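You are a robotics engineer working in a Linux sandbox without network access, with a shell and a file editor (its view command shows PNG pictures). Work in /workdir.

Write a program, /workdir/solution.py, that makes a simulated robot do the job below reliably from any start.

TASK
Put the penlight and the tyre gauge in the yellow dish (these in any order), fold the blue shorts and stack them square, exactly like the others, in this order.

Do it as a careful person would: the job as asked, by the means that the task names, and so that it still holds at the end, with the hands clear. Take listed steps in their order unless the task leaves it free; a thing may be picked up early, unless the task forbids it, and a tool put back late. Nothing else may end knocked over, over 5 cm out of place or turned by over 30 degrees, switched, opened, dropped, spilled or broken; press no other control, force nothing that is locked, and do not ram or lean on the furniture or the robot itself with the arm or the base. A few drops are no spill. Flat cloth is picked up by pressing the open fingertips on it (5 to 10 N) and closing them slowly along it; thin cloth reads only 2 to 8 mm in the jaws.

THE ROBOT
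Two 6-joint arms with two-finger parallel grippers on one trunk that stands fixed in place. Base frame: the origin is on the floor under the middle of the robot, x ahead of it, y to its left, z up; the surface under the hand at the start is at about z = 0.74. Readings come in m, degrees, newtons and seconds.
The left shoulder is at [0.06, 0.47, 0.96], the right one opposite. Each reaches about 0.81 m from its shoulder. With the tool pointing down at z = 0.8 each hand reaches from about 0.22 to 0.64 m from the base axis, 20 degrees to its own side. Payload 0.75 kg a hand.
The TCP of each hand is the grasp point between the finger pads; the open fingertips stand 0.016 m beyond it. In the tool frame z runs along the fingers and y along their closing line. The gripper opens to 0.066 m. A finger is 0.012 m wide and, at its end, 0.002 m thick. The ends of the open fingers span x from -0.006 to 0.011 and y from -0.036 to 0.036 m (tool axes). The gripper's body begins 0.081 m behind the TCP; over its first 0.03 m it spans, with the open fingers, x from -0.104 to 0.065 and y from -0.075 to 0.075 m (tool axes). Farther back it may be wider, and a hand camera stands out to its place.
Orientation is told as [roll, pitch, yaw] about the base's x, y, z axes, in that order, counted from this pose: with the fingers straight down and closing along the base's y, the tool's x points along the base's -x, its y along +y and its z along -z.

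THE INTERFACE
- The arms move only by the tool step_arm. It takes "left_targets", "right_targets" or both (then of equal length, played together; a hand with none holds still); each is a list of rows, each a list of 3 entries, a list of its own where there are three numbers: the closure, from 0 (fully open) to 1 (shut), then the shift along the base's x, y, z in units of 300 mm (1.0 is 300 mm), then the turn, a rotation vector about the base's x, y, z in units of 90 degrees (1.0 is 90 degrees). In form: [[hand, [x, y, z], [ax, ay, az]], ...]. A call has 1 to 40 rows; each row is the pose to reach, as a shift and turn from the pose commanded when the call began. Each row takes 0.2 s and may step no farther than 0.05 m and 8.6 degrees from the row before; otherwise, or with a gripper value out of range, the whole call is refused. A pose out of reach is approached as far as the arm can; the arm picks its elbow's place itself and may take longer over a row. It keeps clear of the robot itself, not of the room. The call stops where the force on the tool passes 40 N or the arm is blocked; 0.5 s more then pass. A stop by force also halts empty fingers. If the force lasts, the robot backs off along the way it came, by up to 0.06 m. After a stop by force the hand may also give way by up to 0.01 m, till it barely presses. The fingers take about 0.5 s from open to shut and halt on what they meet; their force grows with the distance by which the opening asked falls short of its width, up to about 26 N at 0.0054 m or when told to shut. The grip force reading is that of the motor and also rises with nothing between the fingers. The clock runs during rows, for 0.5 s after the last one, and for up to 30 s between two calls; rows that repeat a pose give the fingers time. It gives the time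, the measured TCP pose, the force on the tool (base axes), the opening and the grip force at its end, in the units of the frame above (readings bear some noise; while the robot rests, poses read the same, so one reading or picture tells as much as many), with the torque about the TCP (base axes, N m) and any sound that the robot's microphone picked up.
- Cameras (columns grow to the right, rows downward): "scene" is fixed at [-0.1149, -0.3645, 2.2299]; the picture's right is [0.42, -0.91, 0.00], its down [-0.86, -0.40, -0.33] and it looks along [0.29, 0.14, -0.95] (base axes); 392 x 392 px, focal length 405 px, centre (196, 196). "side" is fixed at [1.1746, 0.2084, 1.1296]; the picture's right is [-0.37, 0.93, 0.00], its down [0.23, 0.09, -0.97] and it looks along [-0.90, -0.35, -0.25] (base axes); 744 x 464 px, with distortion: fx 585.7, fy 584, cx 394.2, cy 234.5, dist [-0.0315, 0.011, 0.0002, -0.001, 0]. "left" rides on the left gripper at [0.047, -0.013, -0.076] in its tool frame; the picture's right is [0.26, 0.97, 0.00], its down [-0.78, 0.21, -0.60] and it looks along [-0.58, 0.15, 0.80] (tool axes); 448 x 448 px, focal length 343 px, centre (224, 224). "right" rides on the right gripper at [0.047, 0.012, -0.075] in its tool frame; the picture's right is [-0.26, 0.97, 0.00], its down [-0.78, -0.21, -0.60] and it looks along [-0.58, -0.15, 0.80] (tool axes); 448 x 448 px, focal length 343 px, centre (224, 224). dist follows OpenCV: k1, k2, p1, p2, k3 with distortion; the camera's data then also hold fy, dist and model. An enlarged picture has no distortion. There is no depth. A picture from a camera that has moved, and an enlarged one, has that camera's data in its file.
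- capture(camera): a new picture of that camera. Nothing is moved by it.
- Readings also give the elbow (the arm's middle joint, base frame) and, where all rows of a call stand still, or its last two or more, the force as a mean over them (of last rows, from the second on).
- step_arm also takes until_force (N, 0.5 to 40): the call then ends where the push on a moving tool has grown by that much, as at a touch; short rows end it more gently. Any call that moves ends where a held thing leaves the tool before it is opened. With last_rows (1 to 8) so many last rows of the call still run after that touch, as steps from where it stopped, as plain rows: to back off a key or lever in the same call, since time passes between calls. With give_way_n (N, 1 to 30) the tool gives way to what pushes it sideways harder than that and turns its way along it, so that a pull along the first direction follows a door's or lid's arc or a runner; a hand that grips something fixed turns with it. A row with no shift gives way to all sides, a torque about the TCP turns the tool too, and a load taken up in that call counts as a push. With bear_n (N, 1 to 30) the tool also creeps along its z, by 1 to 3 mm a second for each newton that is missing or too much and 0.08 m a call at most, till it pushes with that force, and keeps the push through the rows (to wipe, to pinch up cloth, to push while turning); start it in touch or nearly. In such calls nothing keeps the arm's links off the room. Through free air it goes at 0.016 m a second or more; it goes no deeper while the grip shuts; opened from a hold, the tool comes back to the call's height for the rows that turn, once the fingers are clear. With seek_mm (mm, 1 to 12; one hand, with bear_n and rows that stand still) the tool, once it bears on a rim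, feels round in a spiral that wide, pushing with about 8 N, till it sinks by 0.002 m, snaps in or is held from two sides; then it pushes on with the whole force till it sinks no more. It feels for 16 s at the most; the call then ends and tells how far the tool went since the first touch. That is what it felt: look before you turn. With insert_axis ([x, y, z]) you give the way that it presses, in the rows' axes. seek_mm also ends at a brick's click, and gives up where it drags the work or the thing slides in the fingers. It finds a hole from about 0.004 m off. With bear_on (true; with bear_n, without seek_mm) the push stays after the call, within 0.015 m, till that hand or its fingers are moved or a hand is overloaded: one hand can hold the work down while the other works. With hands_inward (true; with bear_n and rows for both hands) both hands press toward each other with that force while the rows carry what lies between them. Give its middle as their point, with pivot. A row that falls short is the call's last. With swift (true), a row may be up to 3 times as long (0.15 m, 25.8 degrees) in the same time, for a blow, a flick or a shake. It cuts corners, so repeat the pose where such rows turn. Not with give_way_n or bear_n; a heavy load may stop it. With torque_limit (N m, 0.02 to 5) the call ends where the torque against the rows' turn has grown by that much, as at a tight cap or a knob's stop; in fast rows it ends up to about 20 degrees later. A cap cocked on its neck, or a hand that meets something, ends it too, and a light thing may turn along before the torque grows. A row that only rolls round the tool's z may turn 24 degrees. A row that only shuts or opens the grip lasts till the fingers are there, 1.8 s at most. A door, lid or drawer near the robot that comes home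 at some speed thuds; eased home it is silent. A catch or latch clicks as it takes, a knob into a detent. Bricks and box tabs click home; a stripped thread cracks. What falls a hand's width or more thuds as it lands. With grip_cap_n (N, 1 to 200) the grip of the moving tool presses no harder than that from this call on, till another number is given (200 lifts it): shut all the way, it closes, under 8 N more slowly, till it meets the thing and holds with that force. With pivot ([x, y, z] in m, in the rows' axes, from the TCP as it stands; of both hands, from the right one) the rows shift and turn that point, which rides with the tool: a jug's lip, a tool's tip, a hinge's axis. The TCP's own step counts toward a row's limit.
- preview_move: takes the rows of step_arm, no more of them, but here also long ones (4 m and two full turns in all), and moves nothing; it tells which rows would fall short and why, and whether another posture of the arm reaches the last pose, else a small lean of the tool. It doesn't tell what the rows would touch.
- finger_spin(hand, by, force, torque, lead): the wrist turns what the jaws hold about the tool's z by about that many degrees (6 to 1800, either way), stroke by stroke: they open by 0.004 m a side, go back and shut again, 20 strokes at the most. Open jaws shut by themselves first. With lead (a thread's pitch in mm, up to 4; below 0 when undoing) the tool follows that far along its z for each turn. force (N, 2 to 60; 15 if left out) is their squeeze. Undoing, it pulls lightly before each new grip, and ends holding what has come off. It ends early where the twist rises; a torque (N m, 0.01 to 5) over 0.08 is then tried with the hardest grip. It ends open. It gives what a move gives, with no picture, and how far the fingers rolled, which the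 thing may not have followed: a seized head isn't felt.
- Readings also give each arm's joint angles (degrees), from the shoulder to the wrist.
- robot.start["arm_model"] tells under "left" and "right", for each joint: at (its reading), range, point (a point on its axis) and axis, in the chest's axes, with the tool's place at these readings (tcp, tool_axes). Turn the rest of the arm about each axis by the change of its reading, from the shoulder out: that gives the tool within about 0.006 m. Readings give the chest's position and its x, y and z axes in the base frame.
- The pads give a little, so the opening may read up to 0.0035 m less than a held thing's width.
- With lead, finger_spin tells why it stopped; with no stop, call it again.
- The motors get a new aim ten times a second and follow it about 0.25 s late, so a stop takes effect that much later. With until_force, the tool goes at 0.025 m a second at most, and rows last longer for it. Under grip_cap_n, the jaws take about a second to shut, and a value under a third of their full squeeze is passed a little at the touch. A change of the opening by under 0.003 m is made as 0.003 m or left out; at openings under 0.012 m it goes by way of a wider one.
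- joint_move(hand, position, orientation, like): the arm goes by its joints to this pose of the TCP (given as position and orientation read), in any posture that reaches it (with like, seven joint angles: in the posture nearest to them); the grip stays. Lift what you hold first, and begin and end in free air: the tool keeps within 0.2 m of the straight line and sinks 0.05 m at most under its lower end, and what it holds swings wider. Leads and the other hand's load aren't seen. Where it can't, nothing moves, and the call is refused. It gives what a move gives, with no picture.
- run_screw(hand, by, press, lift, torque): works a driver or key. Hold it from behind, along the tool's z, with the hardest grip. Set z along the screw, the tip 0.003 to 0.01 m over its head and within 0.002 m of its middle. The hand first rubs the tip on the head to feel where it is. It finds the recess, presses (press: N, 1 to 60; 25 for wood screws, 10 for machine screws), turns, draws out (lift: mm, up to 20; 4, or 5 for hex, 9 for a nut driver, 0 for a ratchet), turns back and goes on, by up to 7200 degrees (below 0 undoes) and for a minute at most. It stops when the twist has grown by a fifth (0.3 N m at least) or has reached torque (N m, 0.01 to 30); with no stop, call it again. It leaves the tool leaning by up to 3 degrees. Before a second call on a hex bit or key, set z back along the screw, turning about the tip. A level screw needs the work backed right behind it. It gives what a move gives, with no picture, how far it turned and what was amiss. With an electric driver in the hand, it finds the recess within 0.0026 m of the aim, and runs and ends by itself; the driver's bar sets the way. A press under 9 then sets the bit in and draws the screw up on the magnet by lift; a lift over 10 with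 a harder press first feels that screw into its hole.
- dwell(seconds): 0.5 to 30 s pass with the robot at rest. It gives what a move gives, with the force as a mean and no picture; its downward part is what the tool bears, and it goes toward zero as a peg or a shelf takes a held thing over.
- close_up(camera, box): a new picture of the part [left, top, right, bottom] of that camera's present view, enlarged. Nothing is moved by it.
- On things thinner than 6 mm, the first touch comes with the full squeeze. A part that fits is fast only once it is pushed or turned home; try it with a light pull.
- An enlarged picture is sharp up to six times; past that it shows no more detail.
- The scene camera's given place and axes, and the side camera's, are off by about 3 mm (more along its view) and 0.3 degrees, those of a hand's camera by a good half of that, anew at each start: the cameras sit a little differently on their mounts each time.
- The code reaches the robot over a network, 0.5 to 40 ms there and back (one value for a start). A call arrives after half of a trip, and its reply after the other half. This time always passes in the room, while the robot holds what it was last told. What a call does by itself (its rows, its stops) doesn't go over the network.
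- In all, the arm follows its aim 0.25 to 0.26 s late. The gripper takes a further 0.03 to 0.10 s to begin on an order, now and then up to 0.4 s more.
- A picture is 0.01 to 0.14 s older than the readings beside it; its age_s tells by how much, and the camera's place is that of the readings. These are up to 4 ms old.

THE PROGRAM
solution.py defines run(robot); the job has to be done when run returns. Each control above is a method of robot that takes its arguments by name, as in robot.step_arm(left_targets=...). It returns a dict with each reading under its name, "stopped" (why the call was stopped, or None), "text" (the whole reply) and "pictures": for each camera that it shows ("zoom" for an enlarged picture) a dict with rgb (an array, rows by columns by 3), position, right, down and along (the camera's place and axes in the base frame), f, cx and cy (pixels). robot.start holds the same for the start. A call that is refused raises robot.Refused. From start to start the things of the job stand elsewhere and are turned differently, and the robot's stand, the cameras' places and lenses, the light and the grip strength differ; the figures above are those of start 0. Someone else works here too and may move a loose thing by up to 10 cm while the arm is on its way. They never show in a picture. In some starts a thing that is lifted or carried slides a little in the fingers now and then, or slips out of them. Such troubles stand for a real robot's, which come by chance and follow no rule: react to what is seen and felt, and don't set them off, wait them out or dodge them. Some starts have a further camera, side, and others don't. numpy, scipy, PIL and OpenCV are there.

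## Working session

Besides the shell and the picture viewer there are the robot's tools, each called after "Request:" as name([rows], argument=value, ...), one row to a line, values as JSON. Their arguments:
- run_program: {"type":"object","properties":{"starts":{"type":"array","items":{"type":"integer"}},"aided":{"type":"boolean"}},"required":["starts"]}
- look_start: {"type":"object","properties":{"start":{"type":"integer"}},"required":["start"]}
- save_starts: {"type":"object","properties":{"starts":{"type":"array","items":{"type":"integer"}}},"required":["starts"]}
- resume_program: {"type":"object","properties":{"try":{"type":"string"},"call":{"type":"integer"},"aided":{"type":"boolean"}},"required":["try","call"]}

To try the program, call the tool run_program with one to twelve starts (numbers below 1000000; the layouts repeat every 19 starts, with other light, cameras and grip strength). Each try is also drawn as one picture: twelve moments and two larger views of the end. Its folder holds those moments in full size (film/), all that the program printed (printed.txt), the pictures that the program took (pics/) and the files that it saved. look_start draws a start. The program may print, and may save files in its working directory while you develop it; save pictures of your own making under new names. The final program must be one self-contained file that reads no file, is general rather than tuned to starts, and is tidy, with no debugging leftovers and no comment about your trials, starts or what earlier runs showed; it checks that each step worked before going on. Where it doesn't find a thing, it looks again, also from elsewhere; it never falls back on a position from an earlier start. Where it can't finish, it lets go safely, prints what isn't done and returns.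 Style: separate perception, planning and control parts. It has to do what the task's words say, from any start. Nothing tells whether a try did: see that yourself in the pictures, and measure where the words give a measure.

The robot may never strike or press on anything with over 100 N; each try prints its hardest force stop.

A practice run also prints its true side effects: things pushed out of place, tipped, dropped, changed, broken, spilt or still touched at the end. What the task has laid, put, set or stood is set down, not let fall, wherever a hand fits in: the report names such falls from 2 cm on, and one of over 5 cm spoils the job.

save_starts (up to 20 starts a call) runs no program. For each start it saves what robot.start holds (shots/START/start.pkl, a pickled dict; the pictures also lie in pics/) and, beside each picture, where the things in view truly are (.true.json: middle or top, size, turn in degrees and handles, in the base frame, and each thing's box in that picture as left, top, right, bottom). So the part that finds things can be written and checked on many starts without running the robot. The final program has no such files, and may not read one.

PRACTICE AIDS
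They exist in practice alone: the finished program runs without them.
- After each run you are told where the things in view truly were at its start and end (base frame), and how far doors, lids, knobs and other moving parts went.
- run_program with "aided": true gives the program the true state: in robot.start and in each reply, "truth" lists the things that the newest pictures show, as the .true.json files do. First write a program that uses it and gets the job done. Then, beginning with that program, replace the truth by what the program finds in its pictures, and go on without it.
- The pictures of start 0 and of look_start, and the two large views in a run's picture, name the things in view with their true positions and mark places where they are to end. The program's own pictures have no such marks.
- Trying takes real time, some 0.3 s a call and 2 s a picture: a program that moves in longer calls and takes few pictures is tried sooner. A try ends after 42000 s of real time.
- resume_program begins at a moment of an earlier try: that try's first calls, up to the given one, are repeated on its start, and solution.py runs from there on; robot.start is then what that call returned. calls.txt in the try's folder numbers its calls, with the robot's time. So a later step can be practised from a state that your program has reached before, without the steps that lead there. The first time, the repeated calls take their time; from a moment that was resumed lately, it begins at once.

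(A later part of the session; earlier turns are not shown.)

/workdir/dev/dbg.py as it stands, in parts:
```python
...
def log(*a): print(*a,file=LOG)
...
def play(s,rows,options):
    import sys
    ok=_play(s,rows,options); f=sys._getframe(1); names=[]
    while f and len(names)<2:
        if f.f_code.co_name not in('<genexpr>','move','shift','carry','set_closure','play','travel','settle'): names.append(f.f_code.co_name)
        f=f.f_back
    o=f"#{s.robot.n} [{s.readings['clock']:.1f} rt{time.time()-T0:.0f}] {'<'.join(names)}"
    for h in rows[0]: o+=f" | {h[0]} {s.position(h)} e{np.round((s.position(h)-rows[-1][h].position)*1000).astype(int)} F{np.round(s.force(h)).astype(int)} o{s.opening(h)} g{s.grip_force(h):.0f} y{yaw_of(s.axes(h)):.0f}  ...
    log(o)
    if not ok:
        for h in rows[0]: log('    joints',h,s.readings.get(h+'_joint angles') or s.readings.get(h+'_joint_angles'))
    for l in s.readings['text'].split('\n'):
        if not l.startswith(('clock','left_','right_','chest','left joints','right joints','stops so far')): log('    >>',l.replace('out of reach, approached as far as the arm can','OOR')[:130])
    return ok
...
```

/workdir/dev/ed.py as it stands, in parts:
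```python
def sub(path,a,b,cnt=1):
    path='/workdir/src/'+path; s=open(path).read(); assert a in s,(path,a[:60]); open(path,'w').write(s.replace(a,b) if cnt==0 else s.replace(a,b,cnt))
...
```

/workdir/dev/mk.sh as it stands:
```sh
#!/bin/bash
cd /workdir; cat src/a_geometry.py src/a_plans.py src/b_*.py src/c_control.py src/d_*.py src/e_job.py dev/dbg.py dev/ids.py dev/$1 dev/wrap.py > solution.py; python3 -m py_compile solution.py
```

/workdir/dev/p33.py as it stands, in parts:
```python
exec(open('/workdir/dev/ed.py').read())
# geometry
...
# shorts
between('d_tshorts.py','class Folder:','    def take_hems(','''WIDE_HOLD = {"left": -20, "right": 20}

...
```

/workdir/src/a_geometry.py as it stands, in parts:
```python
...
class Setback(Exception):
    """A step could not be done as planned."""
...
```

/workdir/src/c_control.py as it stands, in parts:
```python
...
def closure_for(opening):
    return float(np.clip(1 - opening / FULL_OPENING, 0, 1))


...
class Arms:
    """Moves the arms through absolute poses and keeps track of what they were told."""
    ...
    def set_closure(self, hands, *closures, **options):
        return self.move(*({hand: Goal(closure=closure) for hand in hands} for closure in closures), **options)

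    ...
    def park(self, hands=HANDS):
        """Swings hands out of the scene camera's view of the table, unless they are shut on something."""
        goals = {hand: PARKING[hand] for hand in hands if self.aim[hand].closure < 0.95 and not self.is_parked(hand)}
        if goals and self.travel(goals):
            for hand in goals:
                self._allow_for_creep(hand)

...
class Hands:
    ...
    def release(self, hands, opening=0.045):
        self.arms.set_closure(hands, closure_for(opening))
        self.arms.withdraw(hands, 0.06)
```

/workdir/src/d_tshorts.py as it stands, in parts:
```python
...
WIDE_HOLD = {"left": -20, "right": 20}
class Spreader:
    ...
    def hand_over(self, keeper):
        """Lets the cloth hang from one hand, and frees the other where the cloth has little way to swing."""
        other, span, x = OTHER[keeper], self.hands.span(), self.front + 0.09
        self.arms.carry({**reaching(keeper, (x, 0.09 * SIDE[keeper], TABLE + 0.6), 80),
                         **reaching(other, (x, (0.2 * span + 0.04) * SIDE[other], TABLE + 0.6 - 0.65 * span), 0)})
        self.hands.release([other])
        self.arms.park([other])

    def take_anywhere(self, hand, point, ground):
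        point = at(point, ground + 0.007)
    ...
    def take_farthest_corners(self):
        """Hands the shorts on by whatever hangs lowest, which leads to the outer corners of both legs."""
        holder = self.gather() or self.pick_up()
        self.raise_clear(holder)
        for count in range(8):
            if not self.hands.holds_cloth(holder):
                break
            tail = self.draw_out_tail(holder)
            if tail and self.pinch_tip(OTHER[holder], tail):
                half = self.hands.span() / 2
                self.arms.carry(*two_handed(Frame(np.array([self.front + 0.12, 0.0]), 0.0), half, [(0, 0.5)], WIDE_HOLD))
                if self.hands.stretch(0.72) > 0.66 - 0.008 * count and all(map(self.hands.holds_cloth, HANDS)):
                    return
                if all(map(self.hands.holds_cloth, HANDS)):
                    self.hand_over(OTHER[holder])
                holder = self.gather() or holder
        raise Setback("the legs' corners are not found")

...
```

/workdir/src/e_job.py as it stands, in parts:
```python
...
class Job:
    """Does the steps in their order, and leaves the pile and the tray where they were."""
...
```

```bash
cd /workdir && for s in 134 138 145 133; do echo == $s; awk '/^STAGE/{st=$2; print st, last} /^#[0-9]+ \[/{match($0,/\[[0-9.]+ rt[0-9]+\]/); last=substr($0,RSTART,RLENGTH)}' runs/032_start$s/log.txt | tr '\n' ';' | cut -c1-900; echo; done
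```

```text
== 134
room [103.0 rt82];corner [130.8 rt167];hung [167.5 rt777];flat [178.1 rt881];line [229.7 rt1259];halved [245.0 rt1483];packed [288.3 rt2130];fetched [325.7 rt2916];stacked [362.6 rt3603];push [368.2 rt3613];pushed [454.5 rt3907];end [468.5 rt3919];

== 138
room [104.0 rt83];corner [143.9 rt177];hung [184.7 rt840];flat [194.9 rt918];line [253.5 rt1430];halved [269.4 rt1666];packed [320.5 rt2521];fetched [359.3 rt3330];stacked [400.6 rt3981];push [406.4 rt3988];pushed [425.0 rt4044];end [438.4 rt4055];

== 145
room [105.7 rt86];corner [135.9 rt250];hung [186.3 rt985];flat [197.9 rt1095];line [250.0 rt1534];halved [266.3 rt1758];packed [311.9 rt2449];fetched [350.2 rt3231];stacked [386.4 rt3855];push [391.9 rt3867];pushed [465.6 rt4002];end [482.3 rt4016];

== 133
room [120.0 rt94];corner [138.4 rt228];down [292.7 rt1983];table [307.1 rt2066];hung [400.5 rt3364];flat [411.3 rt3482];down [475.2 rt4128];corner [495.9 rt4289];table [499.6 rt4292];down [507.2 rt4300];table [514.3 rt4305];down [522.1 rt4313];table [529.6 rt4318];down [557.7 rt4492];table [564.2 rt4528];down [571.4 rt4536];table [576.4 rt4539];hung [613.6 rt4773];flat [624.5 rt4845];down [630.0 rt4851];corner [630.0 rt4851];table [630.0 rt4851];down [679.3 rt5152];table [693.4 rt5187];down [701.5 rt5212];table [708.9 rt5224];down [762.7 rt5652];table [777.6 rt5739];down [793.9 rt5828];table [800.5 rt5834];down [808.7 rt5842];table [816.2 rt5847];down [845.7 rt6021];down [860.1 rt6097];push [865.5 rt6099];pushed [865.5 rt6099];end [865.5 rt6099];
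```

```bash
cd /workdir && cat > /tmp/p.py <<'EOF'
exec(open('/workdir/dev/ed.py').read())
sub('d_tshorts.py','''        self.hands.release([other])
        self.arms.park([other])

    def take_anywhere''','''        self.arms.set_closure([other], closure_for(0.045), hold=2)
        self.arms.park([other])

    def take_anywhere''')
sub('d_tshorts.py','half, [(0, 0.5)], WIDE_HOLD','half, [(0, 0.42)], WIDE_HOLD')
EOF
python3 /tmp/p.py; cat >> dev/e23.py <<'EOF'
CAP=7000
_pl=Arms._play
def pl(s,*a):
    if time.time()-T0>CAP: raise KeyError('dev cap')
    return _pl(s,*a)
Arms._play=pl
_stack=Job.stack; FORCED=[]
def stack(s,x):
    _stack(s,x)
    log('STAGE square')
    if not FORCED and time.time()-T0<5200:
        FORCED.append(1); raise Setback('forced')
Job.stack=stack
EOF
dev/mk.sh e23.py && time python3 dev/ft23.py; grep -B1 -E 'BAD' /tmp/fk/log.txt | grep -v '^--' | paste - - | cut -c1-260 | head -60
```

```text
0 660 [ 0.24  0.47 -0.93  0.26] [] {'room': 12, 'corner': 4, 'spread': 49, 'flat': 22, 'halve': 66, 'across': 32, 'aside': 11, 'fetch': 18, 'stack': 27, 'back': 14, 'off': 17, 'room2': 16, 'chain': 88, 'trailing': 33, 'flat2': 10, 'halve2': 48, 'across2': 33, 'chain2': 68, 'down': 16, 'tray': 12}
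1 663 [ 0.19  0.82 -0.6   0.26] [] 
2 657 [ 0.33  0.77 -0.56  0.36] [] 
3 658 [ 0.18  0.6  -0.82  0.26] [] 
4 657 [ 0.28  0.71 -0.72  0.31] [] 
5 662 [ 0.18  0.72 -0.68  0.26] [] 
6 659 [ 0.19  0.59 -0.82  0.26] [] 
7 663 [ 0.28  0.62 -0.82  0.31] [] 
8 669 [ 0.34  0.76 -0.66  0.36] [] 
9 662 [ 0.18  0.7  -0.72  0.26] [] 
10 660 [ 0.26  0.61 -0.83  0.29] [] 
11 658 [ 0.18  0.55 -0.86  0.26] [] 
12 671 [ 0.23  0.66 -0.77  0.26] [] 
13 673 [ 0.33  0.76 -0.66  0.35] [] 
14 661 [ 0.23  0.56 -0.86  0.26] [] 
15 656 [ 0.28  0.72 -0.71  0.31] [] 
16 658 [ 0.25  0.66 -0.77  0.27] [] 
17 661 [ 0.23  0.56 -0.81  0.26] [] 
18 658 [ 0.18  0.5  -0.92  0.26] [] 
#202 [431.0 rt24] pl<draw_out_tail | l [0.433 0.019 1.47 ] e[0 0 0] F[  0 -10  12] o0.005 g25 y-50 t110	    >> BAD {'left': 0}
#279 [596.9 rt27] pl<stretch | l [0.478 0.25  1.16 ] e[0 0 0] F[  0 -10  12] o0.005 g25 y-20 t5 | r [ 0.478 -0.25   1.16 ] e[0 0 0] F[ 0 10 12] o0.005 g25 y20 t5	    >> BAD {'left': -1, 'right': -1}
#208 [444.4 rt78] pl<draw_out_tail | l [0.437 0.023 1.47 ] e[0 0 0] F[  0 -10  12] o0.005 g25 y-50 t110	    >> BAD {'left': -1}
#208 [447.8 rt120] pl<draw_out_tail | l [0.429 0.016 1.47 ] e[0 0 0] F[  0 -10  12] o0.005 g25 y-51 t110	    >> BAD {'left': 0}
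real	2m47.055s
user	2m44.385s
sys	0m1.303s
```

```bash
cd /workdir && sed -i "s/'play','travel'/'play','pl','w','travel'/" dev/dbg.py && dev/mk.sh e23.py && rm -rf dev/src_033 && cp -r src dev/src_033
```

```text
(no output)
```

Request:
run_program(starts=[152,154,155,156,159,160,162,165,166,167,168,170], aided=true)

```text
start 152: the program ran to its end; ended at 565 s after 350 calls; force stops 0; side effects: work shorts is still touched; picture: runs/033_start152/film.png
truly, at the start (base frame, m): penlight middle [0.282, 0.1, 0.751], turned -90.0 degrees; yellow dish inside top [0.32, -0.67, 0.744], turned -90.0 degrees; tyre gauge middle [0.343, 0.278, 0.749], turned -22.0 degrees; blue shorts middle [0.521, 0.103, 0.777], its own corners (two of the hem, then the upper outer ends) [[0.509, 0.058, 0.745], [0.639, 0.064, 0.745], [0.64, 0.168, 0.75], [0.493, 0.197, 0.746]], the middle of its top edge [0.597, 0.122, 0.745], 18% lying open; grey laundry tray middle [0.542, 0.109, 0.762], turned -1.0 degrees
truly, at the end (base frame, m): penlight middle [0.301, -0.656, 0.755], turned 90.0 degrees; yellow dish inside top [0.32, -0.67, 0.744], turned -90.0 degrees; tyre gauge middle [0.336, -0.665, 0.753], turned 93.0 degrees; blue shorts middle [0.249, 0.087, 1.041], its own corners (two of the hem, then the upper outer ends) [[0.196, -0.118, 0.813], [0.23, 0.346, 0.809], [0.249, 0.243, 1.268], [0.239, -0.067, 1.256]], the middle of its top edge [0.205, 0.085, 1.208], 15% lying open
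ERR KeyError('dev cap')

start 154: the program ran to its end; ended at 558 s after 333 calls; force stops 0; side effects: work shorts is still touched; shorts torch was dropped, not set down; penlight was let fall 8 cm into its place; picture: runs/033_start154/film.png
truly, at the start (base frame, m): penlight middle [0.461, 0.478, 0.751], turned 80.0 degrees; yellow dish inside top [0.42, -0.37, 0.744], turned -90.0 degrees; tyre gauge middle [0.399, 0.481, 0.749], turned -108.0 degrees; blue shorts middle [0.644, 0.415, 0.777], its own corners (two of the hem, then the upper outer ends) [[0.632, 0.37, 0.745], [0.762, 0.375, 0.745], [0.764, 0.48, 0.75], [0.617, 0.51, 0.746]], the middle of its top edge [0.72, 0.434, 0.745], 18% lying open
truly, at the end (base frame, m): penlight middle [0.402, -0.349, 0.755], turned 85.0 degrees; yellow dish inside top [0.42, -0.373, 0.744], turned -88.0 degrees; tyre gauge middle [0.435, -0.356, 0.753], turned 87.0 degrees; blue shorts middle [0.45, 0.284, 1.122], its own corners (two of the hem, then the upper outer ends) [[0.473, 0.313, 1.016], [0.427, 0.195, 0.965], [0.425, 0.365, 0.979], [0.411, 0.267, 1.033]], the middle of its top edge [0.364, 0.329, 1.015], 14% lying open
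ERR KeyError('dev cap')

start 155: the program ran to its end; ended at 499 s after 333 calls; force stops 0; side effects: none; picture: runs/033_start155/film.png
truly, at the start (base frame, m): penlight middle [0.283, 0.304, 0.751], turned 177.0 degrees; yellow dish inside top [0.27, -0.52, 0.744], turned -90.0 degrees; tyre gauge middle [0.39, 0.041, 0.749], turned -26.0 degrees; blue shorts middle [0.49, 0.247, 0.777], its own corners (two of the hem, then the upper outer ends) [[0.488, 0.2, 0.745], [0.614, 0.233, 0.745], [0.594, 0.335, 0.75], [0.444, 0.333, 0.746]], the middle of its top edge [0.561, 0.281, 0.745], 18% lying open; grey laundry tray middle [0.509, 0.257, 0.762], turned 10.0 degrees
truly, at the end (base frame, m): penlight middle [0.253, -0.53, 0.755], turned -90.0 degrees; yellow dish inside top [0.27, -0.52, 0.744], turned -90.0 degrees; tyre gauge middle [0.287, -0.516, 0.753], turned 88.0 degrees; blue shorts middle [0.505, -0.572, 0.782], its own corners (two of the hem, then the upper outer ends) [[0.588, -0.688, 0.786], [0.534, -0.696, 0.774], [0.639, -0.61, 0.815], [0.645, -0.659, 0.781]], the middle of its top edge [0.678, -0.497, 0.778], 30% lying open; yellow dish middle [0.27, -0.52, 0.752], turned -90.0 degrees

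start 156: the program ran to its end; ended at 581 s after 337 calls; force stops 0; side effects: work shorts is still touched; picture: runs/033_start156/film.png
truly, at the start (base frame, m): penlight middle [0.353, 0.516, 0.751], turned 118.0 degrees; yellow dish inside top [0.37, -0.42, 0.744], turned -90.0 degrees; tyre gauge middle [0.527, 0.224, 0.749], turned -26.0 degrees; blue shorts middle [0.59, 0.456, 0.777], its own corners (two of the hem, then the upper outer ends) [[0.587, 0.41, 0.745], [0.714, 0.441, 0.745], [0.694, 0.544, 0.75], [0.544, 0.543, 0.746]], the middle of its top edge [0.661, 0.489, 0.745], 18% lying open; grey laundry tray middle [0.609, 0.466, 0.762], turned 10.0 degrees
truly, at the end (base frame, m): penlight middle [0.341, -0.414, 0.755], turned 93.0 degrees; yellow dish inside top [0.365, -0.421, 0.744], turned -91.0 degrees; tyre gauge middle [0.376, -0.428, 0.753], turned -88.0 degrees; blue shorts middle [0.383, 0.289, 0.856], its own corners (two of the hem, then the upper outer ends) [[0.461, 0.218, 0.746], [0.398, 0.293, 0.741], [0.472, 0.239, 0.791], [0.339, 0.353, 0.751]], the middle of its top edge [0.447, 0.348, 0.763], 14% lying open
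ERR KeyError('dev cap')

start 159: the program ran to its end; ended at 635 s after 404 calls; force stops 0; side effects: work shorts is still touched; picture: runs/033_start159/film.png
truly, at the start (base frame, m): penlight middle [0.384, 0.471, 0.751], turned -126.0 degrees; yellow dish inside top [0.37, -0.52, 0.744], turned -90.0 degrees; tyre gauge middle [0.381, 0.287, 0.749], turned 149.0 degrees; blue shorts middle [0.6, 0.296, 0.777], its own corners (two of the hem, then the upper outer ends) [[0.58, 0.254, 0.745], [0.709, 0.236, 0.745], [0.73, 0.338, 0.75], [0.59, 0.394, 0.746]], the middle of its top edge [0.678, 0.3, 0.745], 18% lying open
truly, at the end (base frame, m): penlight middle [0.349, -0.537, 0.755], turned -85.0 degrees; yellow dish inside top [0.37, -0.52, 0.744], turned -90.0 degrees; tyre gauge middle [0.383, -0.534, 0.753], turned -90.0 degrees; blue shorts middle [0.439, -0.015, 0.987], its own corners (two of the hem, then the upper outer ends) [[0.449, 0.232, 1.134], [0.361, -0.266, 1.068], [0.408, -0.217, 0.846], [0.423, 0.136, 0.771]], the middle of its top edge [0.423, -0.049, 0.79], 15% lying open
ERR KeyError('dev cap')

start 160: the program ran to its end; ended at 594 s after 357 calls; force stops 0; side effects: work shorts is still touched; picture: runs/033_start160/film.png
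truly, at the start (base frame, m): penlight middle [0.438, 0.425, 0.751], turned 111.0 degrees; yellow dish inside top [0.42, -0.37, 0.744], turned -90.0 degrees; tyre gauge middle [0.399, 0.305, 0.749], turned 105.0 degrees; blue shorts middle [0.621, 0.473, 0.777], its own corners (two of the hem, then the upper outer ends) [[0.609, 0.428, 0.745], [0.739, 0.432, 0.745], [0.741, 0.537, 0.75], [0.594, 0.567, 0.746]], the middle of its top edge [0.697, 0.491, 0.745], 18% lying open
truly, at the end (base frame, m): penlight middle [0.395, -0.351, 0.755], turned 88.0 degrees; yellow dish inside top [0.42, -0.37, 0.744], turned -90.0 degrees; tyre gauge middle [0.43, -0.354, 0.753], turned 86.0 degrees; blue shorts middle [0.444, -0.103, 1.21], its own corners (two of the hem, then the upper outer ends) [[0.437, -0.145, 1.037], [0.43, -0.054, 1.078], [0.542, -0.138, 1.15], [0.475, -0.14, 1.091]], the middle of its top edge [0.522, -0.052, 1.111], 12% lying open
ERR KeyError('dev cap')

start 162: the program ran to its end; ended at 579 s after 346 calls; force stops 0; side effects: work shorts is still touched; picture: runs/033_start162/film.png
truly, at the start (base frame, m): penlight middle [0.364, 0.427, 0.751], turned 51.0 degrees; yellow dish inside top [0.37, -0.52, 0.744], turned -90.0 degrees; tyre gauge middle [0.414, 0.131, 0.749], turned 51.0 degrees; blue shorts middle [0.558, 0.367, 0.777], its own corners (two of the hem, then the upper outer ends) [[0.541, 0.324, 0.745], [0.672, 0.316, 0.745], [0.683, 0.42, 0.75], [0.54, 0.464, 0.746]], the middle of its top edge [0.635, 0.378, 0.745], 18% lying open; grey laundry tray middle [0.579, 0.371, 0.762], turned -7.0 degrees
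truly, at the end (base frame, m): penlight middle [0.343, -0.505, 0.755], turned 97.0 degrees; yellow dish inside top [0.37, -0.52, 0.744], turned -90.0 degrees; tyre gauge middle [0.38, -0.522, 0.753], turned -88.0 degrees; blue shorts middle [0.413, 0.301, 0.859], its own corners (two of the hem, then the upper outer ends) [[0.471, 0.217, 0.753], [0.39, 0.305, 0.741], [0.505, 0.351, 0.802], [0.392, 0.338, 0.752]], the middle of its top edge [0.39, 0.398, 0.778], 13% lying open; yellow dish middle [0.37, -0.52, 0.752], turned -90.0 degrees
ERR KeyError('dev cap')

start 165: the program ran to its end; ended at 700 s after 410 calls; force stops 0; side effects: shorts torch on the floor; work shorts pile was pushed out of place; picture: runs/033_start165/film.png
truly, at the start (base frame, m): penlight middle [0.425, 0.517, 0.751], turned -106.0 degrees; yellow dish inside top [0.42, -0.37, 0.744], turned -90.0 degrees; tyre gauge middle [0.37, 0.393, 0.749], turned 66.0 degrees; blue shorts middle [0.624, 0.47, 0.777], its own corners (two of the hem, then the upper outer ends) [[0.609, 0.426, 0.745], [0.74, 0.422, 0.745], [0.748, 0.526, 0.75], [0.603, 0.566, 0.746]], the middle of its top edge [0.701, 0.483, 0.745], 18% lying open; grey laundry tray middle [0.645, 0.475, 0.762], turned -6.0 degrees
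truly, at the end (base frame, m): penlight middle [0.685, -0.089, 0.011], turned -30.0 degrees; yellow dish inside top [0.42, -0.37, 0.744], turned -90.0 degrees; tyre gauge middle [0.37, 0.393, 0.749], turned 66.0 degrees; blue shorts middle [0.555, 0.087, 0.752], its own corners (two of the hem, then the upper outer ends) [[0.416, 0.308, 0.762], [0.372, -0.111, 0.743], [0.629, -0.054, 0.77], [0.681, 0.212, 0.76]], the middle of its top edge [0.696, 0.063, 0.745], 49% lying open
Not done: the penlight is not in the dish (the penlight is not to be seen).
Not done: the tyre gauge is not in the dish (the penlight is not to be seen).
ERR KeyError('dev cap')

start 166: the program ran to its end; ended at 642 s after 398 calls; force stops 0; side effects: work shorts is still touched; picture: runs/033_start166/film.png
truly, at the start (base frame, m): penlight middle [0.311, 0.447, 0.751], turned -97.0 degrees; yellow dish inside top [0.32, -0.57, 0.744], turned -90.0 degrees; tyre gauge middle [0.282, 0.133, 0.749], turned 89.0 degrees; blue shorts middle [0.481, 0.196, 0.777], its own corners (two of the hem, then the upper outer ends) [[0.486, 0.149, 0.745], [0.606, 0.201, 0.745], [0.57, 0.299, 0.75], [0.422, 0.274, 0.746]], the middle of its top edge [0.546, 0.24, 0.745], 18% lying open; grey laundry tray middle [0.498, 0.209, 0.762], turned 19.0 degrees
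truly, at the end (base frame, m): penlight middle [0.3, -0.577, 0.755], turned -87.0 degrees; yellow dish inside top [0.32, -0.57, 0.744], turned -90.0 degrees; tyre gauge middle [0.334, -0.575, 0.753], turned -86.0 degrees; blue shorts middle [0.368, 0.213, 0.751], its own corners (two of the hem, then the upper outer ends) [[0.463, 0.065, 0.75], [0.392, 0.086, 0.743], [0.508, 0.199, 0.773], [0.511, 0.222, 0.746]], the middle of its top edge [0.501, 0.363, 0.76], 30% lying open; grey laundry tray middle [0.669, 0.419, 0.762], turned 13.0 degrees
ERR KeyError('dev cap')

start 167: the program ran to its end; ended at 509 s after 311 calls; force stops 0; side effects: work shorts is still touched; picture: runs/033_start167/film.png
truly, at the start (base frame, m): penlight middle [0.378, 0.395, 0.751], turned -77.0 degrees; yellow dish inside top [0.37, -0.42, 0.744], turned -90.0 degrees; tyre gauge middle [0.548, 0.2, 0.749], turned -18.0 degrees; blue shorts middle [0.593, 0.46, 0.777], its own corners (two of the hem, then the upper outer ends) [[0.583, 0.414, 0.745], [0.713, 0.424, 0.745], [0.711, 0.529, 0.75], [0.563, 0.553, 0.746]], the middle of its top edge [0.669, 0.481, 0.745], 18% lying open; grey laundry tray middle [0.614, 0.466, 0.762], turned 1.0 degrees; yellow dish middle [0.37, -0.42, 0.752], turned -90.0 degrees
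truly, at the end (base frame, m): penlight middle [0.35, -0.429, 0.755], turned -96.0 degrees; yellow dish inside top [0.37, -0.42, 0.744], turned -90.0 degrees; tyre gauge middle [0.384, -0.423, 0.753], turned -97.0 degrees; blue shorts middle [0.396, 0.289, 0.984], its own corners (two of the hem, then the upper outer ends) [[0.367, 0.324, 0.828], [0.317, 0.331, 0.824], [0.439, 0.256, 0.871], [0.471, 0.305, 0.889]], the middle of its top edge [0.435, 0.374, 0.947], 10% lying open
ERR KeyError('dev cap')

start 168: the program ran to its end; ended at 534 s after 338 calls; force stops 0; side effects: work shorts is still touched; picture: runs/033_start168/film.png
truly, at the start (base frame, m): penlight middle [0.319, 0.287, 0.751], turned 78.0 degrees; yellow dish inside top [0.32, -0.47, 0.744], turned -90.0 degrees; tyre gauge middle [0.319, 0.458, 0.749], turned 155.0 degrees; blue shorts middle [0.55, 0.32, 0.777], its own corners (two of the hem, then the upper outer ends) [[0.558, 0.274, 0.745], [0.674, 0.333, 0.745], [0.632, 0.429, 0.75], [0.486, 0.394, 0.746]], the middle of its top edge [0.612, 0.368, 0.745], 18% lying open; grey laundry tray middle [0.567, 0.334, 0.762], turned 23.0 degrees
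truly, at the end (base frame, m): penlight middle [0.297, -0.48, 0.755], turned -89.0 degrees; yellow dish inside top [0.319, -0.471, 0.744], turned -90.0 degrees; tyre gauge middle [0.332, -0.48, 0.753], turned -87.0 degrees; blue shorts middle [0.378, -0.062, 0.951], its own corners (two of the hem, then the upper outer ends) [[0.359, -0.072, 1.349], [0.405, 0.067, 0.755], [0.376, -0.078, 0.748], [0.262, -0.056, 0.899]], the middle of its top edge [0.373, -0.148, 0.815], 13% lying open
ERR KeyError('dev cap')

start 170: the program ran to its end; ended at 576 s after 364 calls; force stops 0; side effects: work shorts is still touched; picture: runs/033_start170/film.png
truly, at the start (base frame, m): penlight middle [0.245, 0.14, 0.751], turned 156.0 degrees; yellow dish inside top [0.27, -0.62, 0.744], turned -90.0 degrees; tyre gauge middle [0.244, 0.372, 0.749], turned 61.0 degrees; blue shorts middle [0.448, 0.265, 0.777], its own corners (two of the hem, then the upper outer ends) [[0.432, 0.221, 0.745], [0.563, 0.217, 0.745], [0.572, 0.321, 0.75], [0.427, 0.361, 0.746]], the middle of its top edge [0.525, 0.278, 0.745], 18% lying open; grey laundry tray middle [0.469, 0.269, 0.762], turned -6.0 degrees
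truly, at the end (base frame, m): penlight middle [0.253, -0.626, 0.755], turned -80.0 degrees; yellow dish inside top [0.27, -0.62, 0.744], turned -90.0 degrees; tyre gauge middle [0.285, -0.61, 0.753], turned 94.0 degrees; blue shorts middle [0.384, -0.111, 1.126], its own corners (two of the hem, then the upper outer ends) [[0.428, -0.125, 0.797], [0.456, -0.082, 1.012], [0.355, -0.107, 1.337], [0.431, -0.052, 1.065]], the middle of its top edge [0.433, -0.119, 1.214], 10% lying open; yellow dish middle [0.27, -0.62, 0.752], turned -90.0 degrees
ERR KeyError('dev cap')
```

```bash
cd /workdir; for d in runs/033_start*; do echo == $d; awk '/^STAGE/{printf "%s%s@%s ", $2, ($3==""?"":"("$3")"), last} /^SETBACK/{printf "\n   !!%s @%s\n", $0, last} /^#[0-9]+ \[/{match($0,/\[[0-9]+/); last=substr($0,RSTART+1,RLENGTH-1)}' $d/log.txt; echo; done
```

```text
== runs/033_start152
room@105 corner@123 hung@165 lay@165 flat@176 line@221 halved@238 packed@285 fetched@325 stacked@359 square@365 
   !!SETBACK forced @365
off@365 corner@422 chain@422 legs@518 trail@518 hung@562 lay@562 
== runs/033_start154
room@105 corner@132 hung@186 lay@186 flat@199 line@241 halved@258 packed@322 
   !!SETBACK the shorts are not folded neatly @328
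corner@328 chain@328 
   !!SETBACK the legs' corners are not found @524
corner@524 chain@524 
== runs/033_start155
room@108 corner@127 hung@172 lay@172 flat@182 line@246 halved@262 packed@308 fetched@364 stacked@406 square@411 push@411 pushed@480 end@498 
== runs/033_start156
room@105 corner@119 hung@168 lay@168 flat@180 line@226 halved@242 packed@291 
   !!SETBACK the shorts are not folded neatly @298
corner@298 chain@298 
   !!SETBACK the legs' corners are not found @502
corner@502 chain@502 
== runs/033_start159
room@108 corner@126 hung@165 lay@165 flat@177 
   !!SETBACK the waistband's middle is not caught @221
corner@221 chain@221 legs@293 trail@293 hung@336 lay@336 flat@349 
   !!SETBACK the waistband's middle is not caught @393
corner@393 chain@393 
   !!SETBACK the legs' corners are not found @605
corner@605 chain@605 
== runs/033_start160
room@106 corner@134 hung@204 lay@204 flat@216 line@270 halved@286 packed@329 
   !!SETBACK the shorts are not folded neatly @336
corner@336 chain@336 
   !!SETBACK the legs' corners are not found @532
corner@532 chain@532 
== runs/033_start162
room@110 corner@128 hung@167 lay@167 flat@178 line@231 halved@247 packed@292 
   !!SETBACK the shorts are not folded neatly @298
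corner@298 chain@298 
   !!SETBACK the legs' corners are not found @500
corner@500 chain@500 
== runs/033_start165

   !!SETBACK the penlight is not to be seen @72

   !!SETBACK the penlight is not to be seen @116
room@119 corner@149 hung@186 lay@186 flat@197 
   !!SETBACK the waistband's middle is not caught @247
corner@247 chain@247 
   !!SETBACK the legs' corners are not found @465
corner@465 chain@465 
   !!SETBACK the legs' corners are not found @513
corner@513 chain@513 
   !!SETBACK the legs' corners are not found @561
corner@561 chain@561 legs@618 trail@618 hung@661 lay@661 flat@673 
== runs/033_start166
room@106 corner@125 hung@165 lay@165 flat@177 
   !!SETBACK the right hand does not reach [0.3  0.1  0.76] @217
corner@217 chain@225 legs@404 trail@404 
   !!SETBACK the waistband is not found @419
corner@419 chain@419 legs@475 trail@475 hung@517 lay@517 flat@528 line@579 halved@594 
== runs/033_start167
room@105 corner@121 hung@157 lay@157 flat@169 line@222 halved@240 packed@285 fetched@325 stacked@359 back@365 packed@405 
   !!SETBACK the shorts are not folded neatly @411
off@411 corner@436 chain@436 
== runs/033_start168
room@107 corner@125 hung@162 lay@162 flat@174 line@224 halved@241 packed@285 fetched@324 stacked@361 square@366 
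   !!SETBACK forced @366
off@366 corner@414 chain@414 
== runs/033_start170
room@107 corner@140 hung@176 lay@176 flat@186 line@240 halved@256 packed@301 fetched@325 stacked@357 square@363 
   !!SETBACK forced @363
off@363 corner@413 chain@413 
```

```bash
cd /workdir && python3 dev/stages.py 033_start152,033_start154,033_start155,033_start156,033_start159,033_start160 300 5 lay:zoom:0 flat:zoom:0 halved:zoom:0 packed:zoom:0 stacked:zoom:0 && cp view/a.png view/b.png && python3 dev/stages.py 033_start162,033_start165,033_start166,033_start167,033_start168,033_start170 300 5 lay:zoom:0 flat:zoom:0 halved:zoom:0 packed:zoom:0 stacked:zoom:0; cat dev/lib.py | head -60
```

```text
import sys,glob,os,json,re; sys.path.insert(0,'/workdir/dev')
from util import load,truth,grid,save,pic
for _f in ['a_geometry','a_plans']+sorted(os.path.basename(x)[:-3] for x in glob.glob('/workdir/src/b_*.py')): exec(open(f'/workdir/src/{_f}.py').read())
np.set_printoptions(precision=3,suppress=True,linewidth=200)
def show(v,mask=None,pts=(),lines=(),txt='',size=None):
    "top view drawn with +x up, +y left"
    im=np.clip(v.rgb*(240/max(np.percentile(v.rgb,98),100)),0,255).astype(np.uint8)*v.seen[...,None].astype(np.uint8)
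    if mask is not None: im[mask^ndimage.binary_erosion(mask)]=(255,255,0)
    im=np.ascontiguousarray(im.transpose(1,0,2)[::-1,::-1]); n=len(im); k=(size or n)/n
    if size: im=cv2.resize(im,(size,size),interpolation=cv2.INTER_AREA if k<1 else cv2.INTER_LINEAR)
    px=lambda p:tuple(int(round(k*(n-0.5-c))) for c in v.pixels(p)[::-1])
    C=[(255,0,0),(0,255,0),(255,0,255),(0,255,255),(255,128,0),(255,255,255)]
    for j,p in enumerate(pts):
        if p is not None:
            for q in np.atleast_2d(p): cv2.circle(im,px(q),3,C[j%6],1)
    for j,l in enumerate(lines): cv2.polylines(im,[np.array([px(p) for p in l])],True,C[j%6],1)
    cv2.putText(im,txt,(2,12),0,0.42,(255,0,0),1); return im
```

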